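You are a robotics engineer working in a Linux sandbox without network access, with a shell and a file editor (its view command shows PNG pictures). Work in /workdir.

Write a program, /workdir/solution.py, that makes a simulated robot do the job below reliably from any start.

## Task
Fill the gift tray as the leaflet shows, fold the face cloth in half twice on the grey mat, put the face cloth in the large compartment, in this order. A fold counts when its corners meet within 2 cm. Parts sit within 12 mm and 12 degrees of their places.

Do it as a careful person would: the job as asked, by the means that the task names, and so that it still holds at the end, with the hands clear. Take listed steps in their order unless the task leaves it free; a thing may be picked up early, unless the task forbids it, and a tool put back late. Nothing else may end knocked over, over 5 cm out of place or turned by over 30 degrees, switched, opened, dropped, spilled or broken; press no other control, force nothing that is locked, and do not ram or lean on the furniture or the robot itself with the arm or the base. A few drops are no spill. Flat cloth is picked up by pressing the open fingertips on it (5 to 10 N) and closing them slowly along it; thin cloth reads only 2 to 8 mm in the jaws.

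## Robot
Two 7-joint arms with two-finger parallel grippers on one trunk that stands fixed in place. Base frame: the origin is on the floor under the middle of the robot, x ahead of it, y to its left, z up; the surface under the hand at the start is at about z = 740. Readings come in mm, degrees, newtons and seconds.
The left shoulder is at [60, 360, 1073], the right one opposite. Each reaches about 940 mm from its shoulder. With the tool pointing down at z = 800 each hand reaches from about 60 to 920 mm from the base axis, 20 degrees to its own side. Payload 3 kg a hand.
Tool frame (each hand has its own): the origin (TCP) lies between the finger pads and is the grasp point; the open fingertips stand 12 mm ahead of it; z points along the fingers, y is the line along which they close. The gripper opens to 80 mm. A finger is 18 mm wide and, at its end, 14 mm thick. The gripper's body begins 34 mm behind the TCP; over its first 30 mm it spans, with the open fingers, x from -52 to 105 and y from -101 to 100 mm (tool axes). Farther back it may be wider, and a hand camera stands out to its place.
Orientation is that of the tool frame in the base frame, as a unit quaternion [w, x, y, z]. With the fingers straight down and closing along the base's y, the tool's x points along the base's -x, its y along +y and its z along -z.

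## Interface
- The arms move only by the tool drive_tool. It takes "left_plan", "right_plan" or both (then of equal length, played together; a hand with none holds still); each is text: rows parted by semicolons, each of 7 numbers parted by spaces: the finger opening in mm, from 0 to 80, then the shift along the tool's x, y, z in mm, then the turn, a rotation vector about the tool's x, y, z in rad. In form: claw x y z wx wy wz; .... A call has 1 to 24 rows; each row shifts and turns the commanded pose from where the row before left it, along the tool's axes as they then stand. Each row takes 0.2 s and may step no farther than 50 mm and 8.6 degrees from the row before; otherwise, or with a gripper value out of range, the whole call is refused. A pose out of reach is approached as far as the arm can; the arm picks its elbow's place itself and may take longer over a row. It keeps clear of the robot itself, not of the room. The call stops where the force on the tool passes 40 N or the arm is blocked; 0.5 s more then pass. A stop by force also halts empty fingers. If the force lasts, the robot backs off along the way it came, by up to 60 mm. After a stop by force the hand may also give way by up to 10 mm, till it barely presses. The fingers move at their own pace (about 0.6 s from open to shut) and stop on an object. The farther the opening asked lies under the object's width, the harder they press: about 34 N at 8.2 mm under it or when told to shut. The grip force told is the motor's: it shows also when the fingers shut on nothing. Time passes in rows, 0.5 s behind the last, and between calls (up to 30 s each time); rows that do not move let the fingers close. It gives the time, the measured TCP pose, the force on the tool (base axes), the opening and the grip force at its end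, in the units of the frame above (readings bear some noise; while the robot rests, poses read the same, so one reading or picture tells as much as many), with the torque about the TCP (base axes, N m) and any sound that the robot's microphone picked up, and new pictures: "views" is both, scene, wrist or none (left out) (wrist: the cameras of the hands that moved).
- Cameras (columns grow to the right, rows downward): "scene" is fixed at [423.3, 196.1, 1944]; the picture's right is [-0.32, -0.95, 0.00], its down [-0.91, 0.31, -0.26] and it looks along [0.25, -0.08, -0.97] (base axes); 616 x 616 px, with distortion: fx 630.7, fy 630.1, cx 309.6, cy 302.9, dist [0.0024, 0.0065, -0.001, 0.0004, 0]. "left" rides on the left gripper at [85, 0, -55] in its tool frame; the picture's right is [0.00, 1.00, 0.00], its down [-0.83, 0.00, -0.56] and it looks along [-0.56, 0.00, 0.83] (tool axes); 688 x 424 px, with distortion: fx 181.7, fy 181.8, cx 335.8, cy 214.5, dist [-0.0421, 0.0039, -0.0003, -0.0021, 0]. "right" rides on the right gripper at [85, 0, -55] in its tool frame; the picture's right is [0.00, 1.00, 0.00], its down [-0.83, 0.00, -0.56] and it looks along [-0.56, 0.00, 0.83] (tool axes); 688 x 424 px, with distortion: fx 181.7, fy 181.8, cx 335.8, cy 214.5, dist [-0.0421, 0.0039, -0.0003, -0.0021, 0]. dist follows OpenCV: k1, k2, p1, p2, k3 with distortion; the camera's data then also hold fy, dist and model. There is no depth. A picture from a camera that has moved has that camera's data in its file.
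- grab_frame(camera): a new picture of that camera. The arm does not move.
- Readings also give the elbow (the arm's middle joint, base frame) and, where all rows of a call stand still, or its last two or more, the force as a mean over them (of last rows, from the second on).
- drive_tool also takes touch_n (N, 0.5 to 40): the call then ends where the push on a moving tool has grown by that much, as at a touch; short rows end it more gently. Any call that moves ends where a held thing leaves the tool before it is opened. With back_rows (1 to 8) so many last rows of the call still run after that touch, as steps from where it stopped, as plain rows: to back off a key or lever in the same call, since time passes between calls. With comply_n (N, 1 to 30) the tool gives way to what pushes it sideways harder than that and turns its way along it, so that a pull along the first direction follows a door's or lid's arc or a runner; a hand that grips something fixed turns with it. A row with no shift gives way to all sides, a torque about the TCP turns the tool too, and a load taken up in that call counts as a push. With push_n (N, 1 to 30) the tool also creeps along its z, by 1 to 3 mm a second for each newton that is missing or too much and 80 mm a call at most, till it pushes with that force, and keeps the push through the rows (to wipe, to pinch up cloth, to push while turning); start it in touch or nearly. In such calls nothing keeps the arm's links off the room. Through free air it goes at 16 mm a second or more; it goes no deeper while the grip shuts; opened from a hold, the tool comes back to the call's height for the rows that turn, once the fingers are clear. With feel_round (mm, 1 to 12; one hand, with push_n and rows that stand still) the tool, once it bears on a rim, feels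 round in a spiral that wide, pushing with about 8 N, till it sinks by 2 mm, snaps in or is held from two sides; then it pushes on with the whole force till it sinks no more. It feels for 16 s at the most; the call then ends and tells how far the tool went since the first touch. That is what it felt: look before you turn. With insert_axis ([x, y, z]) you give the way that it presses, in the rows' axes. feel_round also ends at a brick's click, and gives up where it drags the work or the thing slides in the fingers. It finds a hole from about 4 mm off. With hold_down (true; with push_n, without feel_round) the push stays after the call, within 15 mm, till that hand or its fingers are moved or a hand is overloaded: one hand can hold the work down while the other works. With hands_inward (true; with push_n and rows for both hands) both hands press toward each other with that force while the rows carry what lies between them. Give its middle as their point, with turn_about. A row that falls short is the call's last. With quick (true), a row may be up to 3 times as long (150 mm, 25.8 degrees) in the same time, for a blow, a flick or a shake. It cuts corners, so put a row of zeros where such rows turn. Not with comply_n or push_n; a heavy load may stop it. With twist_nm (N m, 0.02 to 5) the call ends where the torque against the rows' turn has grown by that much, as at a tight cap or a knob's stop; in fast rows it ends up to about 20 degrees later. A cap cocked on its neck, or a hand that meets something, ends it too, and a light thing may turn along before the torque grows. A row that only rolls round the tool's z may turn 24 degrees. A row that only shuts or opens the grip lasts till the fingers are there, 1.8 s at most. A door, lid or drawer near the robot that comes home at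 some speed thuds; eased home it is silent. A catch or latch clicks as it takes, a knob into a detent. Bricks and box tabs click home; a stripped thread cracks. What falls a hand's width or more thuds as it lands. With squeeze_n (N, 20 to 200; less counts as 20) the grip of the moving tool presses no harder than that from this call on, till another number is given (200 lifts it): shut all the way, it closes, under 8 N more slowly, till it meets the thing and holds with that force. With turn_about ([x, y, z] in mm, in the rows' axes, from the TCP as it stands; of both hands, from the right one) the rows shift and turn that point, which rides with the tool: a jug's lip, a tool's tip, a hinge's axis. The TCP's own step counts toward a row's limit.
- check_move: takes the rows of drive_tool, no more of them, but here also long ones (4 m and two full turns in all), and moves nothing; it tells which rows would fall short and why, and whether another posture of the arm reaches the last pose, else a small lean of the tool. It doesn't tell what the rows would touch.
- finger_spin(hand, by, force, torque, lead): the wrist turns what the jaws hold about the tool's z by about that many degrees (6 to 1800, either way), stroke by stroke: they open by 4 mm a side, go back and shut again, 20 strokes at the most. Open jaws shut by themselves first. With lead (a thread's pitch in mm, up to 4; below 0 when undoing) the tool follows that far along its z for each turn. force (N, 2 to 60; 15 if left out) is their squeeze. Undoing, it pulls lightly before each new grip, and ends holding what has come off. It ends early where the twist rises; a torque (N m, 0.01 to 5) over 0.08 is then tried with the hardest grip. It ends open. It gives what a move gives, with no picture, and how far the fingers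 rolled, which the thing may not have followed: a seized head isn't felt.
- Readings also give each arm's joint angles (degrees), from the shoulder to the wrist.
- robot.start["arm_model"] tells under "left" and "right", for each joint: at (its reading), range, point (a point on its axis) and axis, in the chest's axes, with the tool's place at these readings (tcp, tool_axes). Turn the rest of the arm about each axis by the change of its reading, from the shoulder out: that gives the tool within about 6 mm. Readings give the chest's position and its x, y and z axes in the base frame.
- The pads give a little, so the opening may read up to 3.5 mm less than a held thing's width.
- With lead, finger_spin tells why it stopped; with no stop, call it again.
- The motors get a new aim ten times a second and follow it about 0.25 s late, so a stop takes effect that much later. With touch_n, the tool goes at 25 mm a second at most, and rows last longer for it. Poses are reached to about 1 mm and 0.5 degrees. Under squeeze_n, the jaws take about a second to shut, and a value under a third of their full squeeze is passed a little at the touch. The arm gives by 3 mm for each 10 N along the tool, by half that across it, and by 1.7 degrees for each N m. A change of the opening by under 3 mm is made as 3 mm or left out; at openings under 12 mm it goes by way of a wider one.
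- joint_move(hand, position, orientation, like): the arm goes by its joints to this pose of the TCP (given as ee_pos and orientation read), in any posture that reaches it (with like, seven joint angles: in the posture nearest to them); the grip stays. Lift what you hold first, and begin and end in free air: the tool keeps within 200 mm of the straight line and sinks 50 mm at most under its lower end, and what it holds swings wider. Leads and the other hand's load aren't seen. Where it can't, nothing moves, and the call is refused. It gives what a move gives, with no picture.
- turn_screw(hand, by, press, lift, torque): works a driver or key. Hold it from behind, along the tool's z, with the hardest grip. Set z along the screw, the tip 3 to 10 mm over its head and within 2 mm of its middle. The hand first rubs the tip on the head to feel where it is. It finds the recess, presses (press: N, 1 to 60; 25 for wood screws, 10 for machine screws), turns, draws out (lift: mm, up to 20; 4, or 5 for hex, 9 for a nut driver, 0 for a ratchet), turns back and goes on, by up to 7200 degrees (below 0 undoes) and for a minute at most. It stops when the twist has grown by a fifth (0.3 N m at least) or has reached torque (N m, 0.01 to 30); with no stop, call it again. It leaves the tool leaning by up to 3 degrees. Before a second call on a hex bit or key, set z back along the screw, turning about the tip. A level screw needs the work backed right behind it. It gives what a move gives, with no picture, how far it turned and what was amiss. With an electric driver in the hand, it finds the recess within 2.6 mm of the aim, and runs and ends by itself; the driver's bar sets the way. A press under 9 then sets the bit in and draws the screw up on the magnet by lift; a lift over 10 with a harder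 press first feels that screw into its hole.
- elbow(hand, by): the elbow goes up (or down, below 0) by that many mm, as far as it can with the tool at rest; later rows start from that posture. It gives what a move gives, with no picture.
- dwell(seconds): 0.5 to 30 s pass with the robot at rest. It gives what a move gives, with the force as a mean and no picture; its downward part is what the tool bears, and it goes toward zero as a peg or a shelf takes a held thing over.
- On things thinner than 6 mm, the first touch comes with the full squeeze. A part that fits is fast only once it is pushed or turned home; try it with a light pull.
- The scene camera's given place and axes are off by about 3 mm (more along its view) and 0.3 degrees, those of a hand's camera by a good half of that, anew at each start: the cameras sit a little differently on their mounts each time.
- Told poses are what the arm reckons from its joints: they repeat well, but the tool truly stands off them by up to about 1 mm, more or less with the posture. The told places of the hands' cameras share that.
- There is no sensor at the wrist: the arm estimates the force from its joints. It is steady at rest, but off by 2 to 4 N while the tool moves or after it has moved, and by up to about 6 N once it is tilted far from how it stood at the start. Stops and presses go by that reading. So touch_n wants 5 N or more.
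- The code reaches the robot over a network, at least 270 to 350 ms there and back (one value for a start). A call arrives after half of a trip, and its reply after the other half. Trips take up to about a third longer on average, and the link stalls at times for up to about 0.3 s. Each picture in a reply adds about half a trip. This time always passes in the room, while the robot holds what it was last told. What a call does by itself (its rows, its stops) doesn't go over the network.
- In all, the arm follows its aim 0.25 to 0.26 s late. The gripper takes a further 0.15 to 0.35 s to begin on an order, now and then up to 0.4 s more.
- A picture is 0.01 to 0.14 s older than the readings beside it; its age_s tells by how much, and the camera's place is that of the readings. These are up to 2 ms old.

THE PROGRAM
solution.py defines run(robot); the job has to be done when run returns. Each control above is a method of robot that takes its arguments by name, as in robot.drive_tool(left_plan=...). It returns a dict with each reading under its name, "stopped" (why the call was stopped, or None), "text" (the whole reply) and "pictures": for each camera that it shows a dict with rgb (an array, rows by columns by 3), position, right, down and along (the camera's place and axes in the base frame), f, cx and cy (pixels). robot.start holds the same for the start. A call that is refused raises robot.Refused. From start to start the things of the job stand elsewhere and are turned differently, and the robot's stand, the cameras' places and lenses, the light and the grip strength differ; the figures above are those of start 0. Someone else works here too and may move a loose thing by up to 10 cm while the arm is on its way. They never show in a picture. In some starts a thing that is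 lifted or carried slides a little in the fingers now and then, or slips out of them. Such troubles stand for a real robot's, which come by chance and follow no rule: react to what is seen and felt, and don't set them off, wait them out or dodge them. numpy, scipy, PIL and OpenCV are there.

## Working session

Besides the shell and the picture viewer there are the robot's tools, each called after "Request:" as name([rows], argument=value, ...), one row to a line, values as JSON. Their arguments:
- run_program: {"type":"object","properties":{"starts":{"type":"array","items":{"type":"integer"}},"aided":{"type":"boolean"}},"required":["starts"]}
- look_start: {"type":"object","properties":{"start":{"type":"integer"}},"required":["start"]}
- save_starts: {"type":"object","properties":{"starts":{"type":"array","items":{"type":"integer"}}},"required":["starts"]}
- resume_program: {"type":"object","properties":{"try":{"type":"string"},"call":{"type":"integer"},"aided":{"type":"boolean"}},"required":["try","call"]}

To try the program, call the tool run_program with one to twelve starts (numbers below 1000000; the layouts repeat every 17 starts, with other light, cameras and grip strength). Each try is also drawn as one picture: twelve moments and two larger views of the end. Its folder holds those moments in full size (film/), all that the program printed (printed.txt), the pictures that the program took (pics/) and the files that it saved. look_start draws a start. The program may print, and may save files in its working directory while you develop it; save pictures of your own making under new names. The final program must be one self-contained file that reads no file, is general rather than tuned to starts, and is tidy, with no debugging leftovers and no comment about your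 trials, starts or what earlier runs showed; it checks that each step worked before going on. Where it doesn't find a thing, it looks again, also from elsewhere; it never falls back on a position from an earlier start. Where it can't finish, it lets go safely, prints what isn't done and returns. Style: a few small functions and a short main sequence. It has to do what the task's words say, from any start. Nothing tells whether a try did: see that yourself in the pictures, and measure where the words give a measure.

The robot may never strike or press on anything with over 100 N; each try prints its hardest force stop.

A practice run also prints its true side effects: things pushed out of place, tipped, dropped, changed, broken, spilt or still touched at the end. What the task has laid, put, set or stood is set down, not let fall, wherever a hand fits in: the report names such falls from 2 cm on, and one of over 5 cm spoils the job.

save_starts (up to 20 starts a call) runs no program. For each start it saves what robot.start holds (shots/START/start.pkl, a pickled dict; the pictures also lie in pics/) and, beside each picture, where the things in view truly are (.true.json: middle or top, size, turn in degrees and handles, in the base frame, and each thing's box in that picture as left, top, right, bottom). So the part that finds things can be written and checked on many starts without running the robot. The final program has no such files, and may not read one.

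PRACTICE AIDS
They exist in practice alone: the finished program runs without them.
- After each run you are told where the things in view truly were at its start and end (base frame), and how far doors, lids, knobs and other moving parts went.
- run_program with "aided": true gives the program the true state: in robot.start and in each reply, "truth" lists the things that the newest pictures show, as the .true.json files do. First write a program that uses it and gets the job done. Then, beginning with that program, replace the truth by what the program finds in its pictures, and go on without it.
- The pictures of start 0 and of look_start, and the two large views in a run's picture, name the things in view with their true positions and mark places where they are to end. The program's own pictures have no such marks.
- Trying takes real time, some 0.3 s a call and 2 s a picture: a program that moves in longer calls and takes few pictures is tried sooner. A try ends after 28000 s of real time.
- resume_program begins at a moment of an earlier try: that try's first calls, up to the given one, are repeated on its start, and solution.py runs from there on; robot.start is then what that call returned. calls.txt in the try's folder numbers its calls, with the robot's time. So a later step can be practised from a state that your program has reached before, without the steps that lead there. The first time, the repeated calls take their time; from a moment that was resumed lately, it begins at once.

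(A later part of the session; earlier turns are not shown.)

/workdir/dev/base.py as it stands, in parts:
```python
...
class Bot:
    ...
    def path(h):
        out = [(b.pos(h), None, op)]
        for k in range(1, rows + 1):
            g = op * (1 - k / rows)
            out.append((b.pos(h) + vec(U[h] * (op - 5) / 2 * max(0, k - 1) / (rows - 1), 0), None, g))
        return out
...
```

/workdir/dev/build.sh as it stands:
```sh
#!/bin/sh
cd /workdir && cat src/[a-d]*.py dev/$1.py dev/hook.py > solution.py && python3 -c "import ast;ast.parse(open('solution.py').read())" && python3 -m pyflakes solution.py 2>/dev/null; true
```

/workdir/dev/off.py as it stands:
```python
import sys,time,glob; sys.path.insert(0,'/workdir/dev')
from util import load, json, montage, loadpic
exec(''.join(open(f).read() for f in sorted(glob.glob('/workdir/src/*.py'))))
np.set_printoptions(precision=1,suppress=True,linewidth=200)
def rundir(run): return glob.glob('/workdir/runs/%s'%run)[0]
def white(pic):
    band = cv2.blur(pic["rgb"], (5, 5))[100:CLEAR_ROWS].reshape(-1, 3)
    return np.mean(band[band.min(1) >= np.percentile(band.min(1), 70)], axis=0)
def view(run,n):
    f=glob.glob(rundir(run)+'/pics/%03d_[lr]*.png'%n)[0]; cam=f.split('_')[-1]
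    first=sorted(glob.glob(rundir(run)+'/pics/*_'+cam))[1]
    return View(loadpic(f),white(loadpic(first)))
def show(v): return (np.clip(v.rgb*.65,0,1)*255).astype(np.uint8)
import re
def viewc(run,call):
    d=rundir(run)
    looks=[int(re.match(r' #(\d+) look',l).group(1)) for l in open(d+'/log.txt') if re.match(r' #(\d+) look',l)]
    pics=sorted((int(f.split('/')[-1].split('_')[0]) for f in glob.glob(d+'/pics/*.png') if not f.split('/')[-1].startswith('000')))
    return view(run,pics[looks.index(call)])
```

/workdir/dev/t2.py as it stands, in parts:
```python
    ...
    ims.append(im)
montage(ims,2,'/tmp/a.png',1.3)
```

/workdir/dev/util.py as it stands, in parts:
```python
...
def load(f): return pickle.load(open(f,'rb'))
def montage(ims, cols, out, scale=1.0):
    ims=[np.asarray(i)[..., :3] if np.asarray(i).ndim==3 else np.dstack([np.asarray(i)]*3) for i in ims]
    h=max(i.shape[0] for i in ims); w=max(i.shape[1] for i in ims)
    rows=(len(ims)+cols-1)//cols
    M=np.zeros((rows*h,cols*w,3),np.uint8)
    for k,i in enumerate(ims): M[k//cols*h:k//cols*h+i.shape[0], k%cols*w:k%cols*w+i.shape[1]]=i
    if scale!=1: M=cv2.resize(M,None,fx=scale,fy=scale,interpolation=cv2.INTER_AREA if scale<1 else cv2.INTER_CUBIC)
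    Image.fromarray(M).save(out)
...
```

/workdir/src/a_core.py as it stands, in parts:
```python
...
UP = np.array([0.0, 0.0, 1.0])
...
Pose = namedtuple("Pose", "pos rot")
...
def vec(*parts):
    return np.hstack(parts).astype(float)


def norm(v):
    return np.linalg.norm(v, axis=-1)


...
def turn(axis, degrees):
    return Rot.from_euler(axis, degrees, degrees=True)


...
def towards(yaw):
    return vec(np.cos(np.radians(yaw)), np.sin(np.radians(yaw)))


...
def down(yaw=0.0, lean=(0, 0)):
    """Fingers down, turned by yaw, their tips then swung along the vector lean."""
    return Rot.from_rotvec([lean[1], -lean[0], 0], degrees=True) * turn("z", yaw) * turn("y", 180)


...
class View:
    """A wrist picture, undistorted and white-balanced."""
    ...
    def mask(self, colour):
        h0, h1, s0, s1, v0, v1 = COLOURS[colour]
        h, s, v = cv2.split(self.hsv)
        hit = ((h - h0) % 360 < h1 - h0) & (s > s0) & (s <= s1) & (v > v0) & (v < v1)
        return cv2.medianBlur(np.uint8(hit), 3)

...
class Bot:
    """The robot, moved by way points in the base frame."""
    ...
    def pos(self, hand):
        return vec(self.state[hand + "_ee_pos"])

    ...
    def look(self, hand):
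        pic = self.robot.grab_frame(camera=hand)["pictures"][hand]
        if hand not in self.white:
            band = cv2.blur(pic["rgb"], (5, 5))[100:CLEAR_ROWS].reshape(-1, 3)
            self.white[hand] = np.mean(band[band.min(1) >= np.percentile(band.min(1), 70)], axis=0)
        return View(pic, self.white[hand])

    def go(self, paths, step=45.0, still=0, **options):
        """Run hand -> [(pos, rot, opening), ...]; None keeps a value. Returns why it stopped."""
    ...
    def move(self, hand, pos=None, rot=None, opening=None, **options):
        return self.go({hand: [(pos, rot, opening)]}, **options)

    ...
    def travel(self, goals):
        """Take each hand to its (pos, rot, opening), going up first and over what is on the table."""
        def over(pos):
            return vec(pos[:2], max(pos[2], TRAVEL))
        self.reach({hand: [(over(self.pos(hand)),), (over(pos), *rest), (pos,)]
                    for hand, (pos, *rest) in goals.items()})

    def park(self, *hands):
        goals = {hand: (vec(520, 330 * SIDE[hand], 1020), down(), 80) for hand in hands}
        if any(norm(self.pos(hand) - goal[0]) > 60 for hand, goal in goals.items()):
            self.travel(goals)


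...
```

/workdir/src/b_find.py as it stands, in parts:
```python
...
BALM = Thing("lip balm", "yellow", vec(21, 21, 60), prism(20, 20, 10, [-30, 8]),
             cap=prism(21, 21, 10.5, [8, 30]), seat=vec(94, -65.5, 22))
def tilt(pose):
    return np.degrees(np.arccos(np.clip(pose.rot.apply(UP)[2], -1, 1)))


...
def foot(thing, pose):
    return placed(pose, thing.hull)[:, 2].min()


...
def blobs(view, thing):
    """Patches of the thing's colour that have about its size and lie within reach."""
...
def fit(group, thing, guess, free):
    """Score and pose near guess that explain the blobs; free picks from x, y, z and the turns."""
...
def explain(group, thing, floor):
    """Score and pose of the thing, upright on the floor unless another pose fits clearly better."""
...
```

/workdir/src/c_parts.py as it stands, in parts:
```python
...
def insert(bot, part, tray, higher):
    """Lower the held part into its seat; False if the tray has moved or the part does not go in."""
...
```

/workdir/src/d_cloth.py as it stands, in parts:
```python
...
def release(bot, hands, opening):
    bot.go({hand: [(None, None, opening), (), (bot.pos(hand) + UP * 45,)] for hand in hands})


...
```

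```bash
cd /workdir && cat > dev/tm.py <<'EOF'
import sys,glob; sys.path.insert(0,'/workdir/dev')
from util import *
run=sys.argv[1]; cols=int(sys.argv[2]); scale=float(sys.argv[3]); ims=[]
for s in sys.argv[4:]:
    s,_,rng=s.partition(':')
    fs=sorted(glob.glob(f'/workdir/runs/{run}_start{s}/top*.png'))
    if rng: fs=eval('fs[%s]'%rng)
    for f in fs:
        im=np.array(Image.open(f).convert('RGB')); cv2.putText(im,s+' '+f[-6:-4],(5,15),0,0.5,(255,0,255)); ims.append(im)
montage(ims,cols,'/tmp/a.png',scale)
EOF
python3 dev/tm.py 019 5 0.9 0 4 7 9 15 16; for s in 0 4; do grep -v " look " runs/019_start$s/log.txt | cut -c1-250 | sed -n '6,24p'; done
```

```text
 #6 t12 r16 l[ 568.3  163.7 1010.2] a[-90   0 -10] F[-1 -1  0] w79.9 r[ 568.2  -56.3 1010. ] a[90  0 10] F[1 1 0] w79.9  
 #9 t15 r27 l[ 747.2  163.6 1009.5] a[-90   0 -10] F[ 1  0 -1] w79.9 r[ 748.3  -57.1 1010.2] a[90  0 10] F[1 2 0] w79.9  
  > cloth_outline top01 rect [686.7  97.9 157.8 213.    0.5] (0.3s)
  sides [134.  120.5 199.4 131.7] 0.30979895454060263 [np.float64(2.8), np.float64(5.8), np.float64(6.5), np.float64(9.3), np.float64(11.6), np.float64(13.0), np.float64(14.9)]
  pair -17.677022513588113
  > choose_bites {'right': (array([729.6,   0.9]), array([-0.6,  0.8]), np.float64(38.92274595583359))} (0.0s)
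 #12 t20 r34 l[ 520.8  331.9 1020. ] a[0 0 0] F[ 1 -1  0] w79.9  
 #13 t24 r38 r[720.1  12.9 787.5] a[39 -3  4] F[0 0 0] w42.8  
 #14 t26 r42 r[720.4  12.  759.3] a[39 -3  4] F[2 0 0] w42.8  
 #15 t28 r51 r[720.6  12.  756.9] a[39 -3  4] F[-2 -1  7] w42.8  
 #16 t32 r70 r[710.8  27.3 758.7] a[39 -3  4] F[4 0 7] w4.0  cloth [[686,186,746],[627,113,745],[701,18,746],[746,189,745]] 0.3 803.0
 #17 t34 r78 r[708.9  26.4 823.5] a[39 -3  4] F[ 1  1 -1] w4.0  cloth [[686,186,746],[627,113,745],[699,17,811],[745,190,745]] 0.3 828.0
 #18 t40 r106 r[ 412.5 -152.5  997.2] a[135   0   0] F[0 1 0] w4.0  cloth [[338,-175,647],[412,-183,758],[422,-160,985],[452,-177,776]] 0.12 1001.0
 #19 t44 r132 r[714.6 101.9 776.9] a[135   0   0] F[ 0 -1 -1] w4.0  cloth [[434,-13,680],[540,-36,747],[724,94,765],[531,-24,745]] 0.37 781.0
Looking again: a place was out of reach
 #20 t47 r142 l[ 521.6  331.2 1065.9] a[0 0 0] F[ 0 -1 -1] w79.9 r[715.5 102.8 822.6] a[135   0   0] F[1 1 0] w79.9  cloth [[437,-12,678],[540,-36,747],[741,119,752],[531,-24,745]] 0.39 770.0
 #21 t52 r148 l[ 747.6  164.2 1008.2] a[-90   0 -10] F[-2 -1  0] w79.9 r[ 747.5  -56.5 1010.9] a[90  0 10] F[0 0 0] w79.9  
 #24 t55 r154 l[ 568.3  164.  1010. ] a[-90   0 -10] F[-1 -1  0] w79.9 r[ 568.   -55.3 1011. ] a[90  0 10] F[ 1  2 -2] w79.9  
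  > cloth_outline top02 rect [596.   43.2 309.8 134.   10.5] (0.4s)
 #6 t10 r14 l[ 569.4  102.4 1010.1] a[-90   0 -10] F[-2  0  1] w80.2 r[ 570.  -118.2 1010.8] a[90  0 10] F[1 0 1] w80.2  
 #9 t14 r23 l[ 749.1  103.5 1009.1] a[-90   0 -10] F[0 2 0] w80.2 r[ 750.1 -117.3 1008.6] a[90  0 10] F[0 1 0] w80.2  
  > cloth_outline top01 rect [767.  -12.4 211.8 146.8  64.5] (0.3s)
  sides [129.4 100.9 200.7 127.9] 0.30718144364128047 [np.float64(3.1), np.float64(5.0), np.float64(7.6), np.float64(8.3), np.float64(11.3), np.float64(13.5)]
  pair -17.661735928079157
  > choose_bites {'right': (array([ 739.3, -108.2]), array([-0.1,  1. ]), np.float64(4.959189666997048))} (0.0s)
 #12 t19 r32 l[ 521.5  330.  1020.1] a[0 0 0] F[0 0 0] w80.2  
 #13 t23 r37 r[737.5 -92.5 787.5] a[ 5 -1  5] F[0 0 1] w42.9  
 #14 t26 r43 r[737.9 -93.5 759.1] a[ 5 -1  5] F[0 1 2] w42.9  
 #15 t28 r52 r[738.  -93.1 757.5] a[ 5 -1  5] F[-2 -1  7] w42.9  
 #16 t32 r71 r[737.6 -75.  758.7] a[5 0 5] F[-1 -3  8] w4.9  cloth [[795,73,748],[708,30,745],[719,-78,753],[853,44,747]] 0.31 801.0
 #17 t34 r81 r[736.2 -75.  824.8] a[ 5 -1  5] F[1 0 0] w4.6  cloth [[795,73,748],[708,30,745],[717,-78,819],[853,43,747]] 0.3 832.0
 #18 t39 r110 r[ 430.9 -205.2 1123.7] a[128   0   0] F[0 2 1] w4.2  cloth [[335,-224,787],[465,-232,883],[443,-218,1119],[417,-116,911]] 0.14 1130.0
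 #19 t45 r146 r[741.4  61.5 775.4] a[135   0   0] F[0 1 0] w4.2  cloth [[460,-121,739],[584,-98,746],[755,50,770],[508,104,747]] 0.57 781.0
 #20 t46 r153 r[741.5  61.7 775.8] a[135   0   0] F[0 1 0] w4.2  
Looking again: a place was out of reach
 #21 t49 r161 l[ 520.4  329.4 1064.5] a[0 0 0] F[-1  1  2] w80.2 r[741.4  62.  820. ] a[135   0   0] F[0 0 1] w80.2  cloth [[460,-121,738],[584,-98,745],[770,77,745],[508,104,747]] 0.59 763.0
 #22 t54 r166 l[ 749.4  102.7 1009.7] a[-90   0 -10] F[ 0 -2  1] w80.2 r[ 749.1 -117.5 1010.2] a[90  0 10] F[1 2 0] w80.2  
 #25 t57 r172 l[ 569.5  102.9 1009.6] a[-90   0 -10] F[-1  0  2] w80.2 r[ 569.2 -116.3 1010.8] a[90  0 10] F[0 0 0] w80.2  
```

View /tmp/a.png

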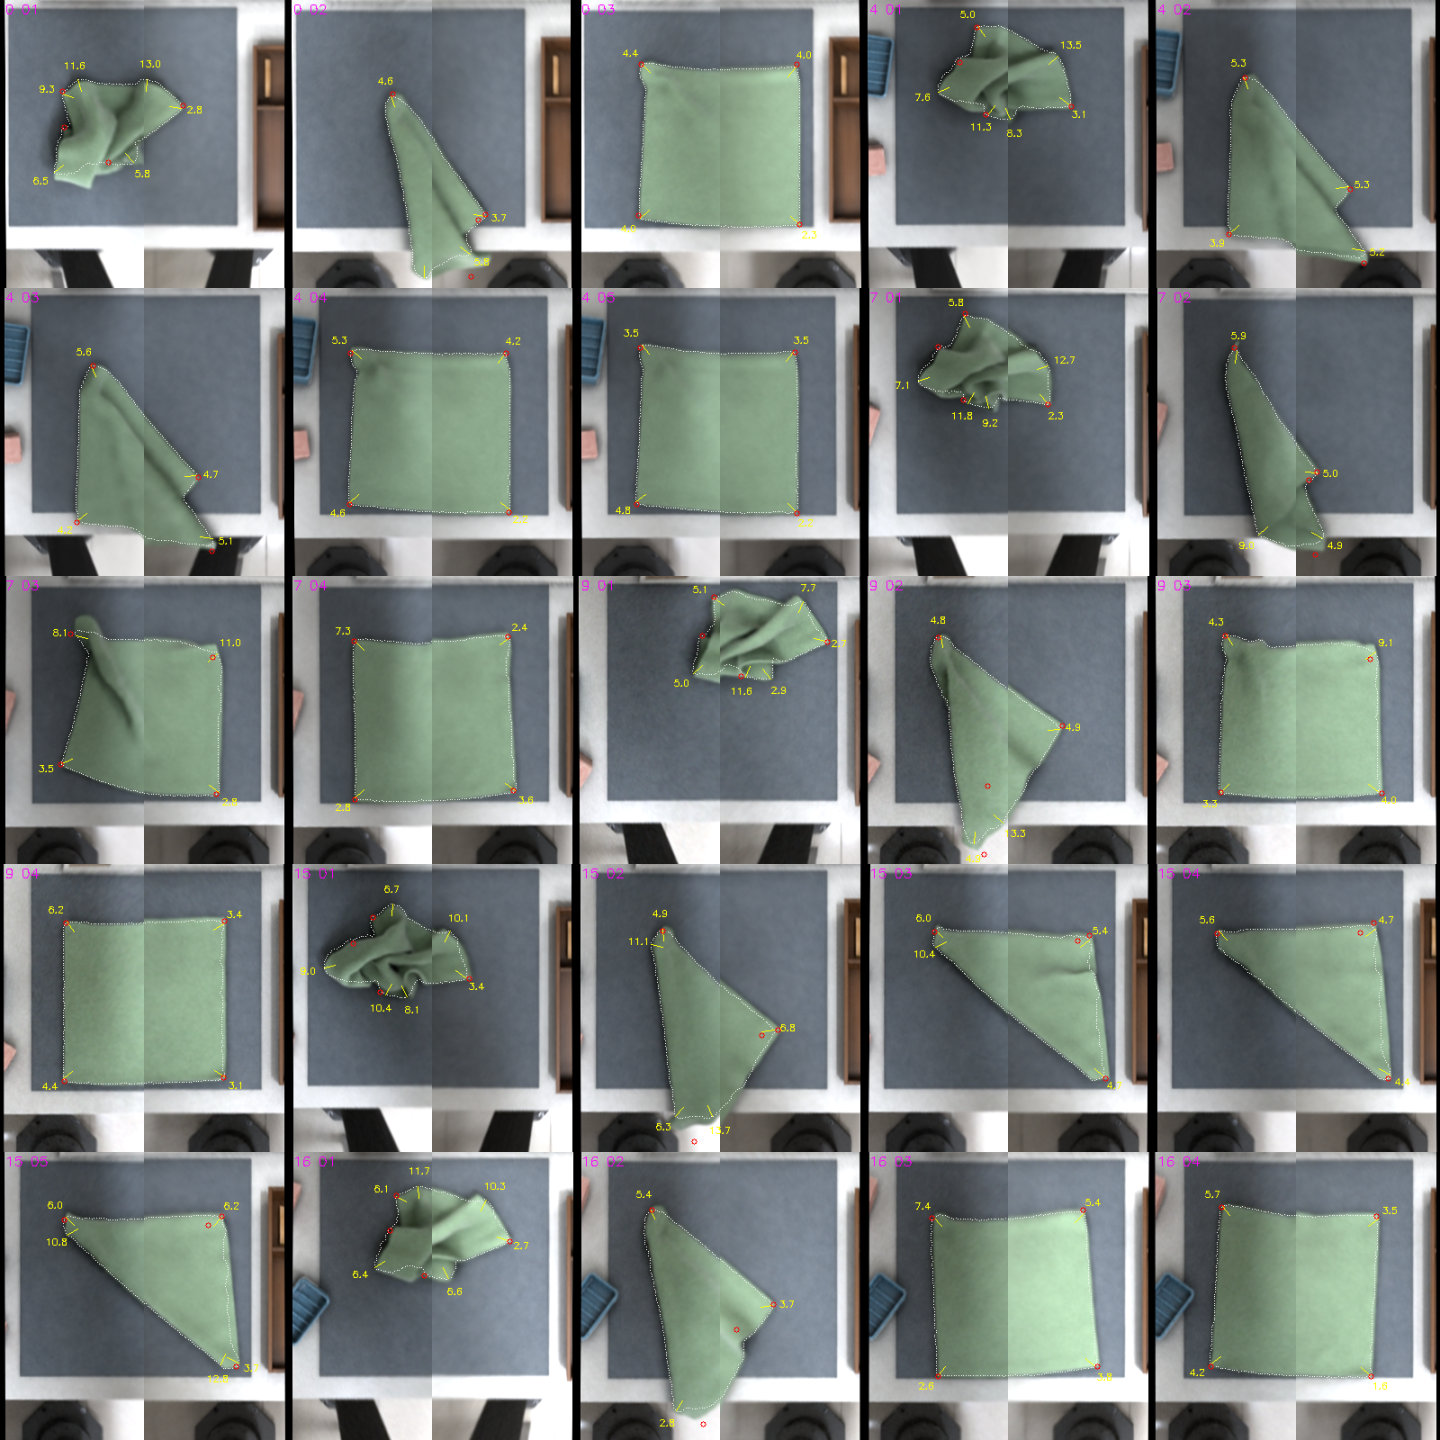

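```bash
cd /workdir && f() { grep -v " look " runs/019_start$1/log.txt | sed 's/np.float64//g; s/array//g; s/ a\[[-0-9 ]*\]//g; s/  */ /g; s/stopped in row/STOP/; s/the force on the tool changed by as much as was asked//' | cut -c1-230; }; f 0 | sed -n '24,42p'; echo; f 4 | sed -n '24,48p'; echo;  f 15 | sed -n '26,37p'; grep -n "top04" runs/019_start15/log.txt; grep -B2 "top04" runs/019_start15/log.txt | cut -c1-60
```

```text
 > cloth_outline top02 rect [596. 43.2 309.8 134. 10.5] (0.4s)
 sides [ 86.8 67.8 255. 308.9] 0.3408331932036528 [(3.7), (4.6), (4.7), (5.8)]
 pair -12.757389999701049
 > choose_bites {'left': (([728.3, 103.3]), ([-0.6, 0.8]), (-142.00679964008057)), 'right': (([550.4, -26.4]), ([-0.6, 0.8]), (37.99320035991943))} (0.0s)
 #27 t60 r162 l[719. 114.4 787.2] F[ 0 -2 0] w42.8 r[541.5 -14.7 786.7] F[0 2 1] w42.8 
 #28 t63 r175 l[719.8 114.8 759.8] F[ 0 -1 2] w42.8 r[541.3 -14.8 761.6] F[0 0 7] w42.8 cloth [[440,-11,677],[540,-35,748],[740,129,753],[531,-24,745]] 0.39 769.0
 #29 t65 r187 l[720. 114.7 757.6] F[-2 -2 7] w43.2 r[541.3 -14.7 761.1] F[0 0 7] w42.8 
 #30 t69 r214 l[709.3 128.4 759.2] F[ 1 -4 6] w6.1 r[531. -1. 761.4] F[ 4 -2 5] w4.3 cloth [[441,-7,675],[520,-9,751],[728,137,757],[531,-20,745]] 0.32 769.0
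 #31 t70 r224 l[707.4 130.4 824.7] F[-1 0 -1] w5.0 r[528.7 0.2 828.6] F[2 2 0] w4.3 cloth [[440,-25,701],[518,-8,818],[726,137,821],[556,-20,745]] 0.32 830.0
 #32 t75 r251 l[ 424.8 163.5 1040.3] F[-1 -1 0] w4.7 r[ 423.1 -57.9 1039.5] F[ 1 2 -1] w4.0 cloth [[426,-67,785],[424,-71,1029],[428,184,1037],[448,166,810]] 0.14 1047.0
 #33 t78 r260 l[ 424.4 170. 1041.2] F[-2 -5 0] w4.7 r[ 422.9 -62.7 1040.7] F[2 3 0] w4.0 STOP 6 (left hand): ; the c cloth [[424,-65,787],[424,-76,1031],[428,190,1038],[460,176,814]] 0.12 1046.0
 #34 t82 r284 l[764.5 168.3 763.1] F[-2 -2 2] w4.7 r[764.8 -61.7 762.7] F[0 4 2] w4.3 cloth [[524,-79,745],[766,-75,753],[769,188,760],[538,189,750]] 0.91 768.0
 #35 t86 r296 l[764.5 168.5 806.6] F[ 2 -1 1] w69.8 r[764.4 -62.3 806.9] F[2 1 1] w70.6 cloth [[524,-79,745],[790,-74,746],[791,185,751],[538,189,750]] 0.96 754.0
 #36 t88 r298 l[ 748.1 164.3 1010.2] F[-1 -1 -1] w79.9 r[ 748.2 -56.2 1010.6] F[ 1 2 -1] w79.9 
 #39 t91 r305 l[ 568.4 163.5 1009.7] F[ 0 -1 2] w79.9 r[ 568.2 -56. 1009.8] F[ 1 2 -1] w79.9 
 > cloth_outline top03 rect [655.8 54.2 268.2 273.3 89.7] (0.3s)
 sides [265.2 262.1 256. 257. ] 0.9587881487766627 [(2.3), (4.0), (4.0), (4.4)]

 #25 t57 r172 l[ 569.5 102.9 1009.6] F[-1 0 2] w80.2 r[ 569.2 -116.3 1010.8] F[0 0 0] w80.2 
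 > cloth_outline top02 rect [620.2 -9.9 229.1 297.1 88.8] (0.3s)
 sides [225.7 109.1 251.1 261.2] 0.5606760115844651 [(3.9), (5.2), (5.3), (5.3)]
 pair -14.452249657056122
 > choose_bites {'left': (([752. , 86.9]), ([-0.1, -1. ]), (174.50767544287257)), 'right': (([525.7, 102.7]), ([-0.1, -1. ]), (354.5076754428726))} (0.0s)
 #28 t66 r184 l[724.7 76.3 873.4] F[-2 0 2] w48.6 r[533.4 46.7 883.7] F[0 0 1] w48.6 
Looking again: a place was out of reach
 #29 t67 r186 l[724.9 76.5 917.8] F[-1 0 0] w79.8 r[533.3 46.4 928.2] F[0 0 0] w80.2 
 #30 t71 r190 l[ 569.1 101.2 1010.7] F[0 1 0] w79.8 r[ 570.3 -117.8 1010.1] F[0 2 1] w80.2 
 #33 t74 r197 l[ 749.3 103.2 1010.1] F[-2 0 2] w79.8 r[ 749. -117.5 1009.5] F[2 1 0] w80.2 
 > cloth_outline top03 rect [620.3 -11.4 230.7 293.3 88.2] (0.3s)
 sides [227. 108.2 253.9 259. ] 0.5603488229064109 [(4.2), (4.7), (5.1), (5.6)]
 pair -14.676631634763565
 > choose_bites {'left': (([760.6, 61.5]), ([-0.7, 0.7]), (-136.11704635031856)), 'right': (([595.5, -85.2]), ([-0.7, 0.7]), (43.88295364968144))} (0.0s)
 #36 t78 r204 l[751.9 71.2 787.1] F[-2 0 3] w42.6 r[585.8 -74.8 787.8] F[0 1 2] w42.9 
 #37 t81 r211 l[750.6 71.8 758.4] F[-1 0 4] w42.6 r[586.5 -75.3 759.9] F[-2 -2 8] w42.9 cloth [[460,-121,741],[584,-98,746],[772,82,745],[508,104,747]] 0.59 765.0
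 #38 t83 r219 l[750.7 71.5 756.4] F[-3 -1 6] w42.6 r[586.4 -75.3 760. ] F[-1 -2 7] w42.9 
 #39 t87 r239 l[737.5 84.5 756.7] F[ 2 -4 7] w4.9 r[575. -62.5 761.3] F[ 5 -5 6] w5.3 cloth [[461,-121,741],[563,-75,748],[758,93,757],[509,105,747]] 0.51 765.0
 #40 t89 r249 l[736.8 86.4 823.1] F[-1 -2 0] w4.9 r[572.5 -60.6 827.2] F[ 0 0 -2] w5.7 cloth [[479,-122,743],[560,-72,814],[757,95,823],[524,109,747]] 0.46 828.0
 #41 t94 r273 l[ 425.5 101.6 1040.2] F[0 0 2] w4.9 r[ 425.9 -117.3 1040.4] F[1 1 0] w5.7 cloth [[423,-127,787],[427,-133,1028],[432,123,1041],[396,119,819]] 0.14 1044.0
 #42 t96 r281 l[ 424.6 108.3 1040.1] F[ 0 -4 1] w4.9 r[ 425.5 -122.6 1041.5] F[ 0 5 -1] w5.7 STOP 6 (right hand): ; the cloth [[423,-122,789],[427,-139,1029],[431,129,1041],[398,126,818]] 0.11 1044.0
 #43 t101 r305 l[766.5 107.4 763.9] F[-4 0 1] w4.9 r[ 767.1 -120.7 764.2] F[-1 2 0] w5.7 cloth [[525,-135,747],[768,-137,752],[774,128,766],[539,130,747]] 0.92 769.0
 #44 t103 r315 l[767.3 107.9 808.9] F[3 0 2] w70.7 r[ 767.1 -121.1 809.3] F[0 0 1] w70.3 cloth [[525,-135,747],[790,-131,747],[791,129,754],[539,130,747]] 0.97 760.0
 #45 t105 r317 l[ 748.8 102.1 1010. ] F[-1 0 1] w77.9 r[ 749.3 -117.6 1010.2] F[ 0 1 -1] w80.2 
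 #48 t108 r324 l[ 569.5 101.5 1009.2] F[0 0 0] w77.9 r[ 569.6 -117.2 1009. ] F[0 1 0] w80.2 

 sides [218.3 251.3 32.2 288.8] 0.49610853009794686 [(4.9), (6.3), (6.8), (11.1), (13.7)]
 pair -14.57318533433894
 > choose_bites {'left': (([728.7, 106.7]), ([-0.7, 0.7]), (-132.25835287704)), 'right': (([577.3, -56.3]), ([-0.7, 0.7]), (47.74164712295999))} (0.0s)
 #28 t61 r165 l[718.6 115.9 787.6] F[0 0 0] w42.9 r[566.2 -46.1 787.6] F[0 0 0] w42.9 
 #29 t64 r173 l[718.1 116.4 759.6] F[0 0 2] w42.9 r[567.2 -46.7 759.5] F[0 0 3] w43.2 cloth [[384,66,695],[570,-73,744],[735,124,751],[561,-46,745]] 0.55 757.0
 #30 t66 r184 l[717.9 116.4 756.7] F[-3 2 8] w42.9 r[567.5 -46.9 758. ] F[ 0 -1 7] w43.4 
 #31 t70 r211 l[705.1 128.2 758.4] F[ 2 -2 6] w6.2 r[555.2 -35.7 759.3] F[ 5 -3 6] w8.8 cloth [[385,66,695],[544,-50,745],[714,134,764],[555,-33,751]] 0.49 764.0
 #32 t72 r222 l[703. 130. 823.3] F[ 0 0 -1] w4.4 r[552.5 -33.4 825.7] F[1 0 0] w8.3 cloth [[381,55,713],[542,-48,812],[711,137,829],[553,-31,817]] 0.45 830.0
 #33 t76 r251 l[ 372. 134.2 1040.5] F[0 0 0] w4.4 r[ 373. -87.3 1040.5] F[0 0 0] w5.7 cloth [[329,-146,813],[374,-104,1026],[373,146,1046],[373,-86,1031]] 0.15 1046.0
 #34 t79 r262 l[ 372.1 141.4 1040.7] F[ 1 -4 0] w4.4 r[ 372.3 -94.8 1041.3] F[1 4 0] w5.7 STOP 7 (right hand): ; the cloth [[345,-140,810],[374,-111,1027],[373,153,1046],[372,-93,1032]] 0.11 1047.0
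 #35 t84 r290 l[713.8 138.8 764.9] F[ 1 -2 1] w4.4 r[712.7 -93.9 763.1] F[-1 1 2] w5.7 cloth [[489,-140,748],[714,-110,749],[715,150,771],[712,-92,753]] 0.52 771.0
 #36 t87 r303 l[714.2 139.3 809.2] F[ 0 -1 0] w69.9 r[712.4 -94.7 806.5] F[1 0 1] w69.7 cloth [[489,-140,748],[728,-113,745],[734,146,762],[719,-93,747]] 0.56 772.0
72:  > cloth_outline top04 rect [672.3 -38.9 376.6 191.   50.9] (0.3s)
 #55 look left 
 #56 look right 
  > cloth_outline top04 rect [672.3 -38.9 376.6 191.   50.9]
```

```bash
cd /workdir && cat > dev/m_x1.py <<'EOF'
def run(robot):
    bot = Bot(robot)
    bot.park("left")
    h = "right"
    for op, push, inside in ((16, 5, 30), (26, 5, 34), (40, 5, 45), (26, 8, 60)):
        C = np.array(TRUTH["face cloth"]["own_corners"])
        p = vec(C[3][:2] + towards(135) * inside, 790)
        print("TEST", op, push, inside)
        bot.travel({h: (p, down(45), op)})
        bot.move(h, p - UP * 24, step=8)
        bot.go({h: [()] * 8}, push_n=push)
        bot.go({h: [(None, None, op * (1 - s)) for s in np.linspace(0, 1, 7)]}, push_n=push, still=2)
        q = bot.pos(h)
        bot.move(h, q + vec(-20, 20, 60), step=20)
        bot.look(h)
        bot.move(h, q + UP * 5, step=20)
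        release(bot, [h], 60)
        bot.look(h)
EOF
dev/build.sh m_x1
```

```text
(no output)
```

Request:
resume_program(try="019_start15", call=56, aided=true)

```text
start 15: the program ran to its end; ended at 205 s after 37 calls; force stops 0; side effects: none; picture: runs/020_start15/film.png
truly, at the start (base frame, mm): soap dish middle [679.0, 305.0, 752.0], turned -142.0 degrees; gift soap middle [551.0, 291.0, 752.0], turned -106.0 degrees; lip balm stick middle [935.0, 211.0, 770.0], turned 36.0 degrees; face cloth middle [687.0, 95.0, 764.0], its own corners [[714.0, 154.0, 746.0], [633.0, 110.0, 745.0], [655.0, -39.0, 745.0], [758.0, 121.0, 745.0]], 31% lying open; grey mat top [655.0, 40.0, 742.0], turned -90.0 degrees; large compartment top [578.0, -275.0, 746.0], turned -90.0 degrees; thumb nut middle [495.0, 645.0, 748.0], turned -90.0 degrees; gift tray middle [625.0, -275.0, 754.0], turned -90.0 degrees; short divider middle [555.0, 930.0, 768.0], turned 0.0 degrees; slab mould base middle [645.0, 750.0, 784.0], turned -90.0 degrees; short divider middle [555.0, 970.0, 768.0], turned 0.0 degrees; board holder middle [555.0, 990.0, 749.0], turned 0.0 degrees; side wall middle [577.0, 482.0, 768.0], turned -90.0 degrees; side wall middle [622.0, 482.0, 768.0], turned -90.0 degrees; long divider middle [667.0, 482.0, 768.0], turned -90.0 degrees; board holder middle [645.0, 482.0, 749.0], turned -90.0 degrees
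truly, at the end (base frame, mm): soap dish middle [679.0, 305.0, 752.0], turned -142.0 degrees; gift soap middle [551.0, 291.0, 752.0], turned -106.0 degrees; lip balm stick middle [935.0, 211.0, 770.0], turned 36.0 degrees; face cloth middle [661.0, -28.0, 749.0], its own corners [[510.0, -144.0, 748.0], [707.0, -54.0, 750.0], [749.0, 137.0, 755.0], [729.0, -84.0, 745.0]], 59% lying open; grey mat top [655.0, 40.0, 742.0], turned -90.0 degrees; gift tray leaflet middle [944.0, -43.0, 873.0], turned -88.0 degrees; gift tray middle [625.0, -275.0, 754.0], turned -90.0 degrees; side wall middle [577.0, 482.0, 768.0], turned -90.0 degrees; side wall middle [622.0, 482.0, 768.0], turned -90.0 degrees; long divider middle [667.0, 482.0, 768.0], turned -90.0 degrees; board holder middle [645.0, 482.0, 749.0], turned -90.0 degrees; long divider middle [712.0, 482.0, 768.0], turned -90.0 degrees; thumb nut middle [495.0, 645.0, 748.0], turned -90.0 degrees
truly, parts that move: brown mailer left inner wall turns from 90 (shut) to 0 (open) degrees: -0 at the start, -0 to -0 on the way, -0 at the end; brown mailer left wall top turns from 90 (shut) to 0 (open) degrees: -0 at the start, -0 to -0 on the way, -0 at the end; brown mailer left outer wall turns from 90 (shut) to 0 (open) degrees: -0 at the start, -0 to -0 on the way, -0 at the end; brown mailer left front ear turns from 90 (shut) to 0 (open) degrees: -0 at the start, -0 to -0 on the way, -0 at the end
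TEST 16 5 30
TEST 26 5 34
TEST 40 5 45
TEST 26 8 60
REAL 609
```

```bash
cd /workdir && cat > dev/lg <<'EOF'
#!/bin/sh
grep -v " look [a-z]* *$" /workdir/runs/$1/log.txt | sed 's/np.float64//g; s/array//g; s/  */ /g; s/\[ /[/g; s/stopped in row/STOP/; s/the force on the tool changed by as much as was asked; the[ a-z]\{0,2\}/touch/; s/ t[0-9]* r[0-9]* / /; s/; the commanded pose is now the[ a-z]*\( [gslc]\)/\1/' | cut -c1-${2:-230}
EOF
chmod +x dev/lg; dev/lg 020_start15
```

```text
soap dish ([679, 305, 752], -142, 0) gift soap ([551, 291, 752], -106, 0) lip balm ([935, 211, 770], 36, 0) gift tray ([625, -275, 754], -90, 0) cloth [[489,-131,755],[748,-106,745],[730,155,756],[732,-84,748]] 0.57 759.0
 #1 l[519.8 330.1 1019.8] a[0 0 0] F[1 -1 -1] w80.1 
TEST 16 5 30
 #2 r[710.4 -62.9 790.4] a[45 0 0] F[0 1 0] w15.6 
 #3 r[711. -63. 765.2] a[45 0 0] F[0 1 2] w15.6 cloth [[489,-131,755],[749,-106,745],[730,155,756],[732,-84,745]] 0.57 759.0
 #4 r[711.2 -63.1 762.2] a[45 0 0] F[-1 0 5] w15.6 
 #5 r[711.7 -63.2 761.7] a[45 0 0] F[0 0 4] w1.3 cloth [[489,-131,755],[745,-103,749],[732,154,755],[731,-83,745]] 0.57 759.0
 #6 r[690.9 -43.2 818.8] a[45 0 0] F[1 2 0] w0.0 cloth [[489,-131,755],[747,-104,745],[732,154,755],[731,-83,747]] 0.57 759.0
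 #8 r[711.6 -63.3 766.7] a[45 0 0] F[-1 1 0] w0.0 
 #9 r[711.3 -63.5 812. ] a[45 0 0] F[0 0 0] w59.8 cloth [[489,-131,755],[750,-107,745],[732,154,755],[732,-83,746]] 0.57 759.0
TEST 26 5 34
 #11 r[708.7 -58.6 789.8] a[45 0 0] F[0 1 0] w25.7 
 #12 r[707.6 -59.5 766.7] a[45 0 0] F[0 0 2] w25.7 
 #13 r[707.8 -59.5 762. ] a[45 0 0] F[0 0 4] w26.0 
 #14 r[708.1 -59.2 761. ] a[45 0 0] F[-1 -1 6] w3.9 cloth [[490,-131,754],[743,-100,748],[734,150,756],[731,-83,745]] 0.56 758.0
 #15 r[687.3 -39.1 819.6] a[45 0 0] F[0 0 0] w3.6 cloth [[494,-135,751],[695,-43,751],[737,149,754],[729,-82,754]] 0.51 814.0
 #17 r[707.8 -58.7 767. ] a[45 0 0] F[0 1 2] w3.6 cloth [[494,-134,752],[696,-45,748],[737,149,754],[731,-82,748]] 0.55 762.0
 #18 r[707.7 -59.9 811. ] a[45 0 0] F[1 0 1] w60.6 
TEST 40 5 45
 #20 r[699.1 -51. 789.1] a[45 0 0] F[0 0 0] w40.6 
 #21 r[699.9 -51.2 767.1] a[45 0 0] F[0 0 2] w40.6 cloth [[494,-134,752],[696,-46,750],[737,149,754],[731,-83,745]] 0.56 760.0
 #22 r[700.1 -51.1 765. ] a[45 0 0] F[-1 -1 4] w40.3 
 #23 r[700.6 -52. 763.8] a[45 0 0] F[2 -1 5] w8.3 cloth [[496,-134,753],[701,-50,750],[737,147,756],[725,-81,746]] 0.54 767.0
 #24 r[678.7 -31.2 820.8] a[45 0 0] F[1 0 -1] w8.1 cloth [[506,-141,752],[679,-30,807],[741,146,753],[725,-81,754]] 0.49 819.0
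 #26 r[701.3 -52.2 769.6] a[45 0 0] F[0 1 1] w7.8 cloth [[503,-140,752],[701,-51,755],[741,145,754],[726,-81,753]] 0.53 771.0
 #27 r[701.1 -51.1 815.3] a[45 0 0] F[1 1 0] w60.1 cloth [[503,-140,752],[699,-48,764],[741,146,754],[726,-81,753]] 0.54 772.0
TEST 26 8 60
 #29 r[683.5 -39.4 789.7] a[45 0 0] F[0 -1 1] w26.0 
 #30 r[684. -38.7 767. ] a[45 0 0] F[0 -2 4] w26.3 cloth [[503,-140,752],[699,-47,750],[741,146,754],[727,-81,750]] 0.54 764.0
 #31 r[684.2 -39. 765.5] a[45 0 0] F[-2 -2 8] w26.3 
 #32 r[684.8 -38.3 762.5] a[45 0 0] F[-2 0 7] w0.0 cloth [[503,-140,752],[692,-41,746],[741,146,754],[726,-81,755]] 0.54 770.0
 #33 r[663.7 -18. 818.1] a[45 0 0] F[0 1 0] w0.0 cloth [[503,-140,752],[688,-35,753],[741,146,754],[727,-81,752]] 0.54 766.0
 #35 r[685.5 -38.3 767.6] a[45 0 0] F[0 -1 1] w0.0 cloth [[503,-140,752],[689,-36,748],[741,146,754],[727,-82,751]] 0.55 763.0
 #36 r[684.6 -38.9 812. ] a[45 0 0] F[1 0 -1] w60.3 cloth [[510,-144,748],[707,-54,750],[749,137,755],[729,-84,745]] 0.59 761.0
```

```bash
cd /workdir && cat >> dev/off.py <<'EOF'
def loadtop(f):
    r,middle,t,vs=load(f); views=[]
    for eye,m,rgb in vs:
        v=View.__new__(View); v.eye,v.matrix,v.rgb=eye,m,np.float32(rgb); v.hsv=cv2.cvtColor(v.rgb,cv2.COLOR_RGB2HSV); views.append(v)
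    return r,middle,t,views
EOF
cat > /tmp/t.py <<'EOF'
exec(open('/workdir/dev/off.py').read())
S=np.array([(-1,-1),(1,-1),(1,1),(-1,1)])
for f in ('0/top03','4/top04','4/top05','7/top04','9/top04','16/top03','16/top04'):
    (o,d),middle,t,views=loadtop('runs/019_start'+f+'.pkl'); C=np.array(t['own_corners'])
    tips=o[np.argmax(o@S.T,0)]
    T=np.array([C[np.argmin(norm(C[:,:2]-p))] for p in tips])
    ref=[]
    for p,s in zip(tips,S):
        q=(o-p)*s
        ref.append(p+s*vec(np.median(q[(abs(q[:,1]+16)<8)&(q[:,0]>-12),0]),np.median(q[(abs(q[:,0]+16)<8)&(q[:,1]>-12),1])))
    print(f,'tip',((tips-T[:,:2])*S).round().astype(int).tolist(),'ref',((ref-T[:,:2])*S).round().astype(int).tolist(),T[:,2]-742,norm(T[:,:2]-np.roll(T[:,:2],1,0)).round())
EOF
python3 /tmp/t.py; dev/lg 019_start4 | sed -n '49,80p' | grep -v "^ #[0-9]* l\[[0-9. ]*10[01][0-9]" | cut -c1-260 | head -30
```

```text
0/top03 tip [[0, -1], [-6, 0], [0, -1], [4, -2]] ref [[2, 0], [-3, 4], [1, 2], [7, 0]] [3. 4. 9. 8.] [268. 266. 259. 253.]
4/top04 tip [[-1, -1], [0, -2], [3, -1], [-2, 0]] ref [[0, 2], [-1, 2], [6, -2], [2, 2]] [ 5.  5. 12.  5.] [265. 265. 260. 252.]
4/top05 tip [[-2, -1], [-2, -1], [4, -2], [-4, 1]] ref [[-1, 1], [1, 3], [3, 2], [2, 1]] [6. 3. 7. 5.] [267. 268. 257. 261.]
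7/top04 tip [[2, 1], [-1, 3], [0, -2], [-3, -1]] ref [[4, 4], [1, 2], [4, 2], [0, 0]] [13. 14. 15.  4.] [264. 257. 256. 264.]
9/top04 tip [[2, -3], [-3, -3], [2, -1], [-5, 3]] ref [[4, -2], [2, -5], [2, 4], [2, 3]] [16.  9. 13.  3.] [265. 261. 265. 263.]
16/top03 tip [[0, -5], [-8, 2], [2, -2], [-5, 3]] ref [[2, -1], [-3, 4], [5, 1], [-2, 4]] [ 4.  3. 17.  9.] [266. 262. 252. 264.]
16/top04 tip [[-1, -1], [-4, 2], [3, -1], [-5, 0]] ref [[1, -1], [2, 0], [4, 4], [2, 1]] [ 9.  8. 11.  3.] [267. 266. 258. 266.]
 > cloth_outline top04 rect [660.6 -4.4 269.8 270.5 89.2] (0.3s)
 sides [267.3 261.1 255. 254. ] 0.964747177005 [(2.2), (4.2), (4.6), (5.3)]
 pair -8.088086455555294
 > choose_bites {'left': (([540.4, 114.5]), ([1., -0.]), (-92.57335946317683)), 'right': (([527.6, -120.3]), ([1., -0.]), (87.42664053682317))} (0.0s)
 #51 l[554.7 113.2 787. ] a[-93 5 0] F[-1 0 1] w43.3 r[542.9 -120.6 787.5] a[88 5 0] F[1 0 1] w42.9 
 #52 l[554.7 114. 758.8] a[-93 5 0] F[-2 0 3] w43.3 r[541.8 -121.3 759.1] a[88 5 0] F[1 2 1] w42.9 
 #53 l[554.6 114.1 757.2] a[-93 5 0] F[-2 1 6] w43.3 r[542.4 -120.9 756.3] a[88 5 0] F[-1 0 6] w42.9 
 #54 l[554.5 114.1 757. ] a[-93 5 0] F[0 2 4] w38.4 r[542.2 -120.8 756.4] a[88 5 0] F[0 1 2] w38.8 STOP 2 (right hand): the force on the tool passed its limit at 40 N (the reading 
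 #55 l[555.2 114.5 826.8] a[-93 5 0] F[-1 -1 1] w0.0 r[542.3 -120.8 826. ] a[88 5 0] F[0 1 -1] w0.0 
 #56 l[424.4 111.4 1040.1] a[-90 0 0] F[0 0 0] w0.0 r[425.5 -126. 1040.9] a[90 0 0] F[0 1 0] w0.0 
 #57 l[765.9 109.8 763.1] a[-90 0 0] F[-2 1 2] w0.0 r[767. -124.1 763.2] a[90 0 0] F[-1 1 1] w0.0 cloth [[524,-135,748],[792,-132,745],[801,125,748],[539,132,747]] 0.98 752.0
Looking again: the face cloth is not in the fingers
 #58 l[766.5 109.4 807.8] a[-90 0 0] F[-2 1 1] w79.8 r[767.1 -125. 807.2] a[90 0 0] F[1 2 2] w80.2 
 > cloth_outline top05 rect [663.5 -4.8 270. 275.9 88.5] (0.2s)
 sides [267.5 266. 252.3 261.2] 0.9714997954970347 [(2.2), (3.5), (3.5), (4.8)]
 pair -8.025804250405168
 > choose_bites {'left': (([803. , 108.8]), ([-1., 0.]), (-92.72631099390628)), 'right': (([791. , -117.1]), ([-1., 0.]), (87.27368900609372))} (0.0s)
 #65 l[788.7 108.6 786.7] a[-93 -5 0] F[0 -1 1] w42.9 r[777.1 -117.5 787.4] a[87 -5 0] F[0 1 0] w43.3 
 #66 l[788.5 109.5 760.4] a[-93 -5 0] F[0 -1 3] w42.9 r[776. -115.2 759.4] a[87 -5 0] F[0 0 2] w43.3 
 #67 l[788.6 109.9 756.4] a[-93 -5 0] F[-3 1 8] w42.6 r[776.4 -115.3 757.1] a[87 -5 0] F[-1 1 8] w43.3 
 #68 l[770.3 111.4 756.6] a[-92 -4 0] F[5 1 7] w4.6 r[758.3 -114.4 757.4] a[87 -5 0] F[4 2 6] w4.9 cloth [[525,-135,747],[758,-130,746],[772,128,748],[542,132,747]] 0.92 760.0
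 #69 l[768.7 110.8 824. ] a[-93 -5 0] F[2 0 -1] w4.2 r[756.4 -114.2 823.7] a[87 -5 0] F[0 2 1] w4.6 cloth [[534,-131,748],[756,-129,812],[770,128,815],[556,135,747]] 0.86 827.0
 #70 l[425.6 105.8 1040.5] a[-90 0 0] F[1 -1 2] w4.2 r[424.4 -119.7 1039.4] a[90 0 0] F[1 1 -1] w4.6 cloth [[420,-142,788],[426,-135,1029],[427,123,1030],[402,121,802]] 0.15 1043.0
 #71 l[425.2 112. 1040.9] a[-90 0 0] F[0 -6 1] w4.2 r[424.4 -125.5 1040.1] a[90 0 0] F[1 5 0] w4.6 STOP 6 (right hand): touchloth [[439,-141,789],[426,-141,1029],[426,130,1031],[426,125,801]] 0.1 1044.0
 #72 l[766.4 112.5 764.5] a[-90 0 0] F[-3 -1 2] w4.2 r[767.4 -123.2 764.2] a[90 0 0] F[-1 2 2] w4.6 cloth [[529,-143,746],[769,-138,753],[768,129,755],[539,124,747]] 0.91 768.0
 #73 l[766.7 112.9 808.4] a[-90 0 0] F[-1 -1 0] w69.9 r[767.2 -124. 808.2] a[90 0 0] F[0 2 0] w70.3 cloth [[529,-143,746],[796,-134,746],[795,125,750],[539,124,747]] 0.97 756.0
CRASH Traceback (most recent call last):
 File "solution.py", line 892, in run
 try: _run(_Spy(robot))
 ~~~~^^^^^^^^^^^^^
```

```bash
cd /workdir && grep -n "limit" runs/019_start4/calls.txt | cut -c1-900; dev/lg 019_start6 200 | grep -B9 -A3 "did not get"; dev/lg 019_start6 200 | grep -A26 "Looking again: STOP 12" | grep "locate lip\|balm"; grep -n "look" runs/019_start6/log.txt | tail -4
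```

```text
 #88 r[596.4 69.5 849.4] a[-11 0 0] F[0 -1 0] w79.6 
 #90 r[595.9 69.5 850.7] a[148 0 0] F[0 1 1] w79.6 
 #91 r[596. 69.5 850.6] a[169 0 0] F[-1 0 0] w79.6 
 > locate gift soap [597.6 70.5 754. ] yaw 57 tilt 0 ERR [-0.4 0.5 0. ] -0.3 (0.1s)
 > locate lip balm [815. 251.2 770. ] yaw 3 tilt 0 ERR [6. 4.2 0. ] -4.7 (1.5s)
 > route [[598.0, 70.0, 842.0], [658.0, -140.0, 842.0], [719.0, -351.0, 842.0]] (0.3s)
 #93 r[598.3 69.6 850.4] a[56 0 0] F[0 -1 1] w65.9 
 #95 r[596.7 70.8 799.8] a[56 0 0] F[-1 -1 1] w65.9 gift soap ([563, 78, 754], 52, 0)
 #96 r[598.1 70.4 778.1] a[56 0 0] F[-1 -1 2] w62.6 STOP 8 (right hand): touchift soap ([543, 83, 754], 53, 0)
Looking again: the hand did not get to the gift soap
 #97 r[598.1 70.4 778.3] a[56 0 0] F[-2 0 1] w76.7 gift soap ([543, 83, 754], 52, 0)
 #98 r[597.5 71. 849.8] a[56 0 0] F[-1 0 0] w76.7 
 #99 r[560.4 -330.3 1041.4] a[0 5 0] F[-1 0 0] w79.9 
 #189 l[618.1 87.7 796.3] a[-30 -9 5] F[0 0 3] w14.0 lip balm ([638, 256, 751], 88, 90)
 > locate lip balm None (0.0s)
 > locate lip balm [649.9 254.5 770. ] yaw 66 tilt 0 ERR [11.9 -1.5 19. ] -22.1 (0.3s)
 > locate lip balm None (0.2s)
Looking again: the lip balm is not where it was expected
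464: #356 look left 
466: #358 look left 
469: #360 look left 
471: #362 look left 
```

```bash
cd /workdir && sed -n 52,56p runs/019_start4/calls.txt | cut -c1-600; dev/lg 019_start6 260 | grep -B9 -A3 "Looking again: STOP 12"; cat > /tmp/t.py <<'EOF'
exec(open('/workdir/dev/off.py').read())
vs=[viewc('019_start6',c) for c in (356,358,360,362)]
montage([show(v) for v in vs]+[v.mask('yellow')*255 for v in vs[2:]],2,'/tmp/a.png')
g=[min(blobs(v,BALM),key=lambda b:norm(b.middle-vec(638,256,751))) for v in vs[2:]]
print([b.middle for b in g])
print(explain(g,BALM,740))
for yaw in range(0,360,72):
    s,p=fit(g,BALM,Pose(np.mean([b.middle for b in g],0), turn("xz", [90, yaw])),list(range(6))); print(s,p.pos,tilt(p),foot(BALM,p))
EOF
python3 /tmp/t.py
```

```text
52 114.5 s drive_tool
53 116.6 s drive_tool
54 118.1 s drive_tool
55 120.3 s drive_tool
56 123.1 s drive_tool
 #181 l[807.4 244.7 849.8] a[-54 0 0] F[-2 1 -1] w79.9 
 > locate lip balm [807.6 245.3 770. ] yaw -57 tilt 0 ERR [-1.4 -1.7 0. ] 24.5 (0.5s)
 > choose_grip [807.6 245.3 782. ] [-30. -8.7 5. ] op 43.0 clear 50 end [596.6 69.5 784. ] [-30. -8.7 5. ] (0.5s)
 > route [[808.0, 245.0, 796.0], [702.0, 157.0, 796.0], [597.0, 70.0, 796.0]] (0.0s)
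 #183 l[807.2 244.9 850.1] a[-30 -9 5] F[0 0 0] w42.8 
 #185 l[808. 245.1 818.3] a[-30 -9 5] F[-1 1 2] w42.8 
 #186 l[807.8 245.5 781.2] a[-30 -9 5] F[0 1 3] w42.8 
 #187 l[807.8 245.9 781.1] a[-30 -9 5] F[0 1 2] w20.5 lip balm ([808, 246, 770], 98, 1)
 #188 l[618.1 87.9 796.3] a[-30 -8 5] F[0 0 3] w0.0 STOP 12 (left hand): the held thing left the tool lip balm ([637, 225, 751], -92, 90)
Looking again: STOP 12 (left hand): the held thing left the tool; the commanded pose is now the measured one
 #189 l[618.1 87.7 796.3] a[-30 -9 5] F[0 0 3] w14.0 lip balm ([638, 256, 751], 88, 90)
 #190 l[617.6 88.2 849.6] a[-30 -9 5] F[0 0 0] w14.0 
 #191 l[519.8 329.9 1020.2] a[0 0 0] F[0 -1 1] w79.9 
[array([650.8, 252.9, 750.5]), array([574.1, 319.5, 750.5])]
(np.float64(0.0), Pose(pos=array([622.5, 332.9, 770. ]), rot=Rotation.from_matrix(array([[ 1. ,  0.2,  0. ],
                            [-0.2,  1. , -0. ],
                            [-0. ,  0. ,  1. ]]))))
0.0 [610.1 296.5 755.2] 90.71942420860012 745.195151739114
0.0 [634.8 307.9 752.5] 84.82911696495175 739.9753127653685
0.0 [599.7 286.5 751.4] 98.62482208401252 740.3353580709321
0.0 [604.  307.9 754.4] 81.25120304262703 740.0170179075116
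0.0 [615.4 326.7 775.2] 104.23555237264466 763.6855879073661
```

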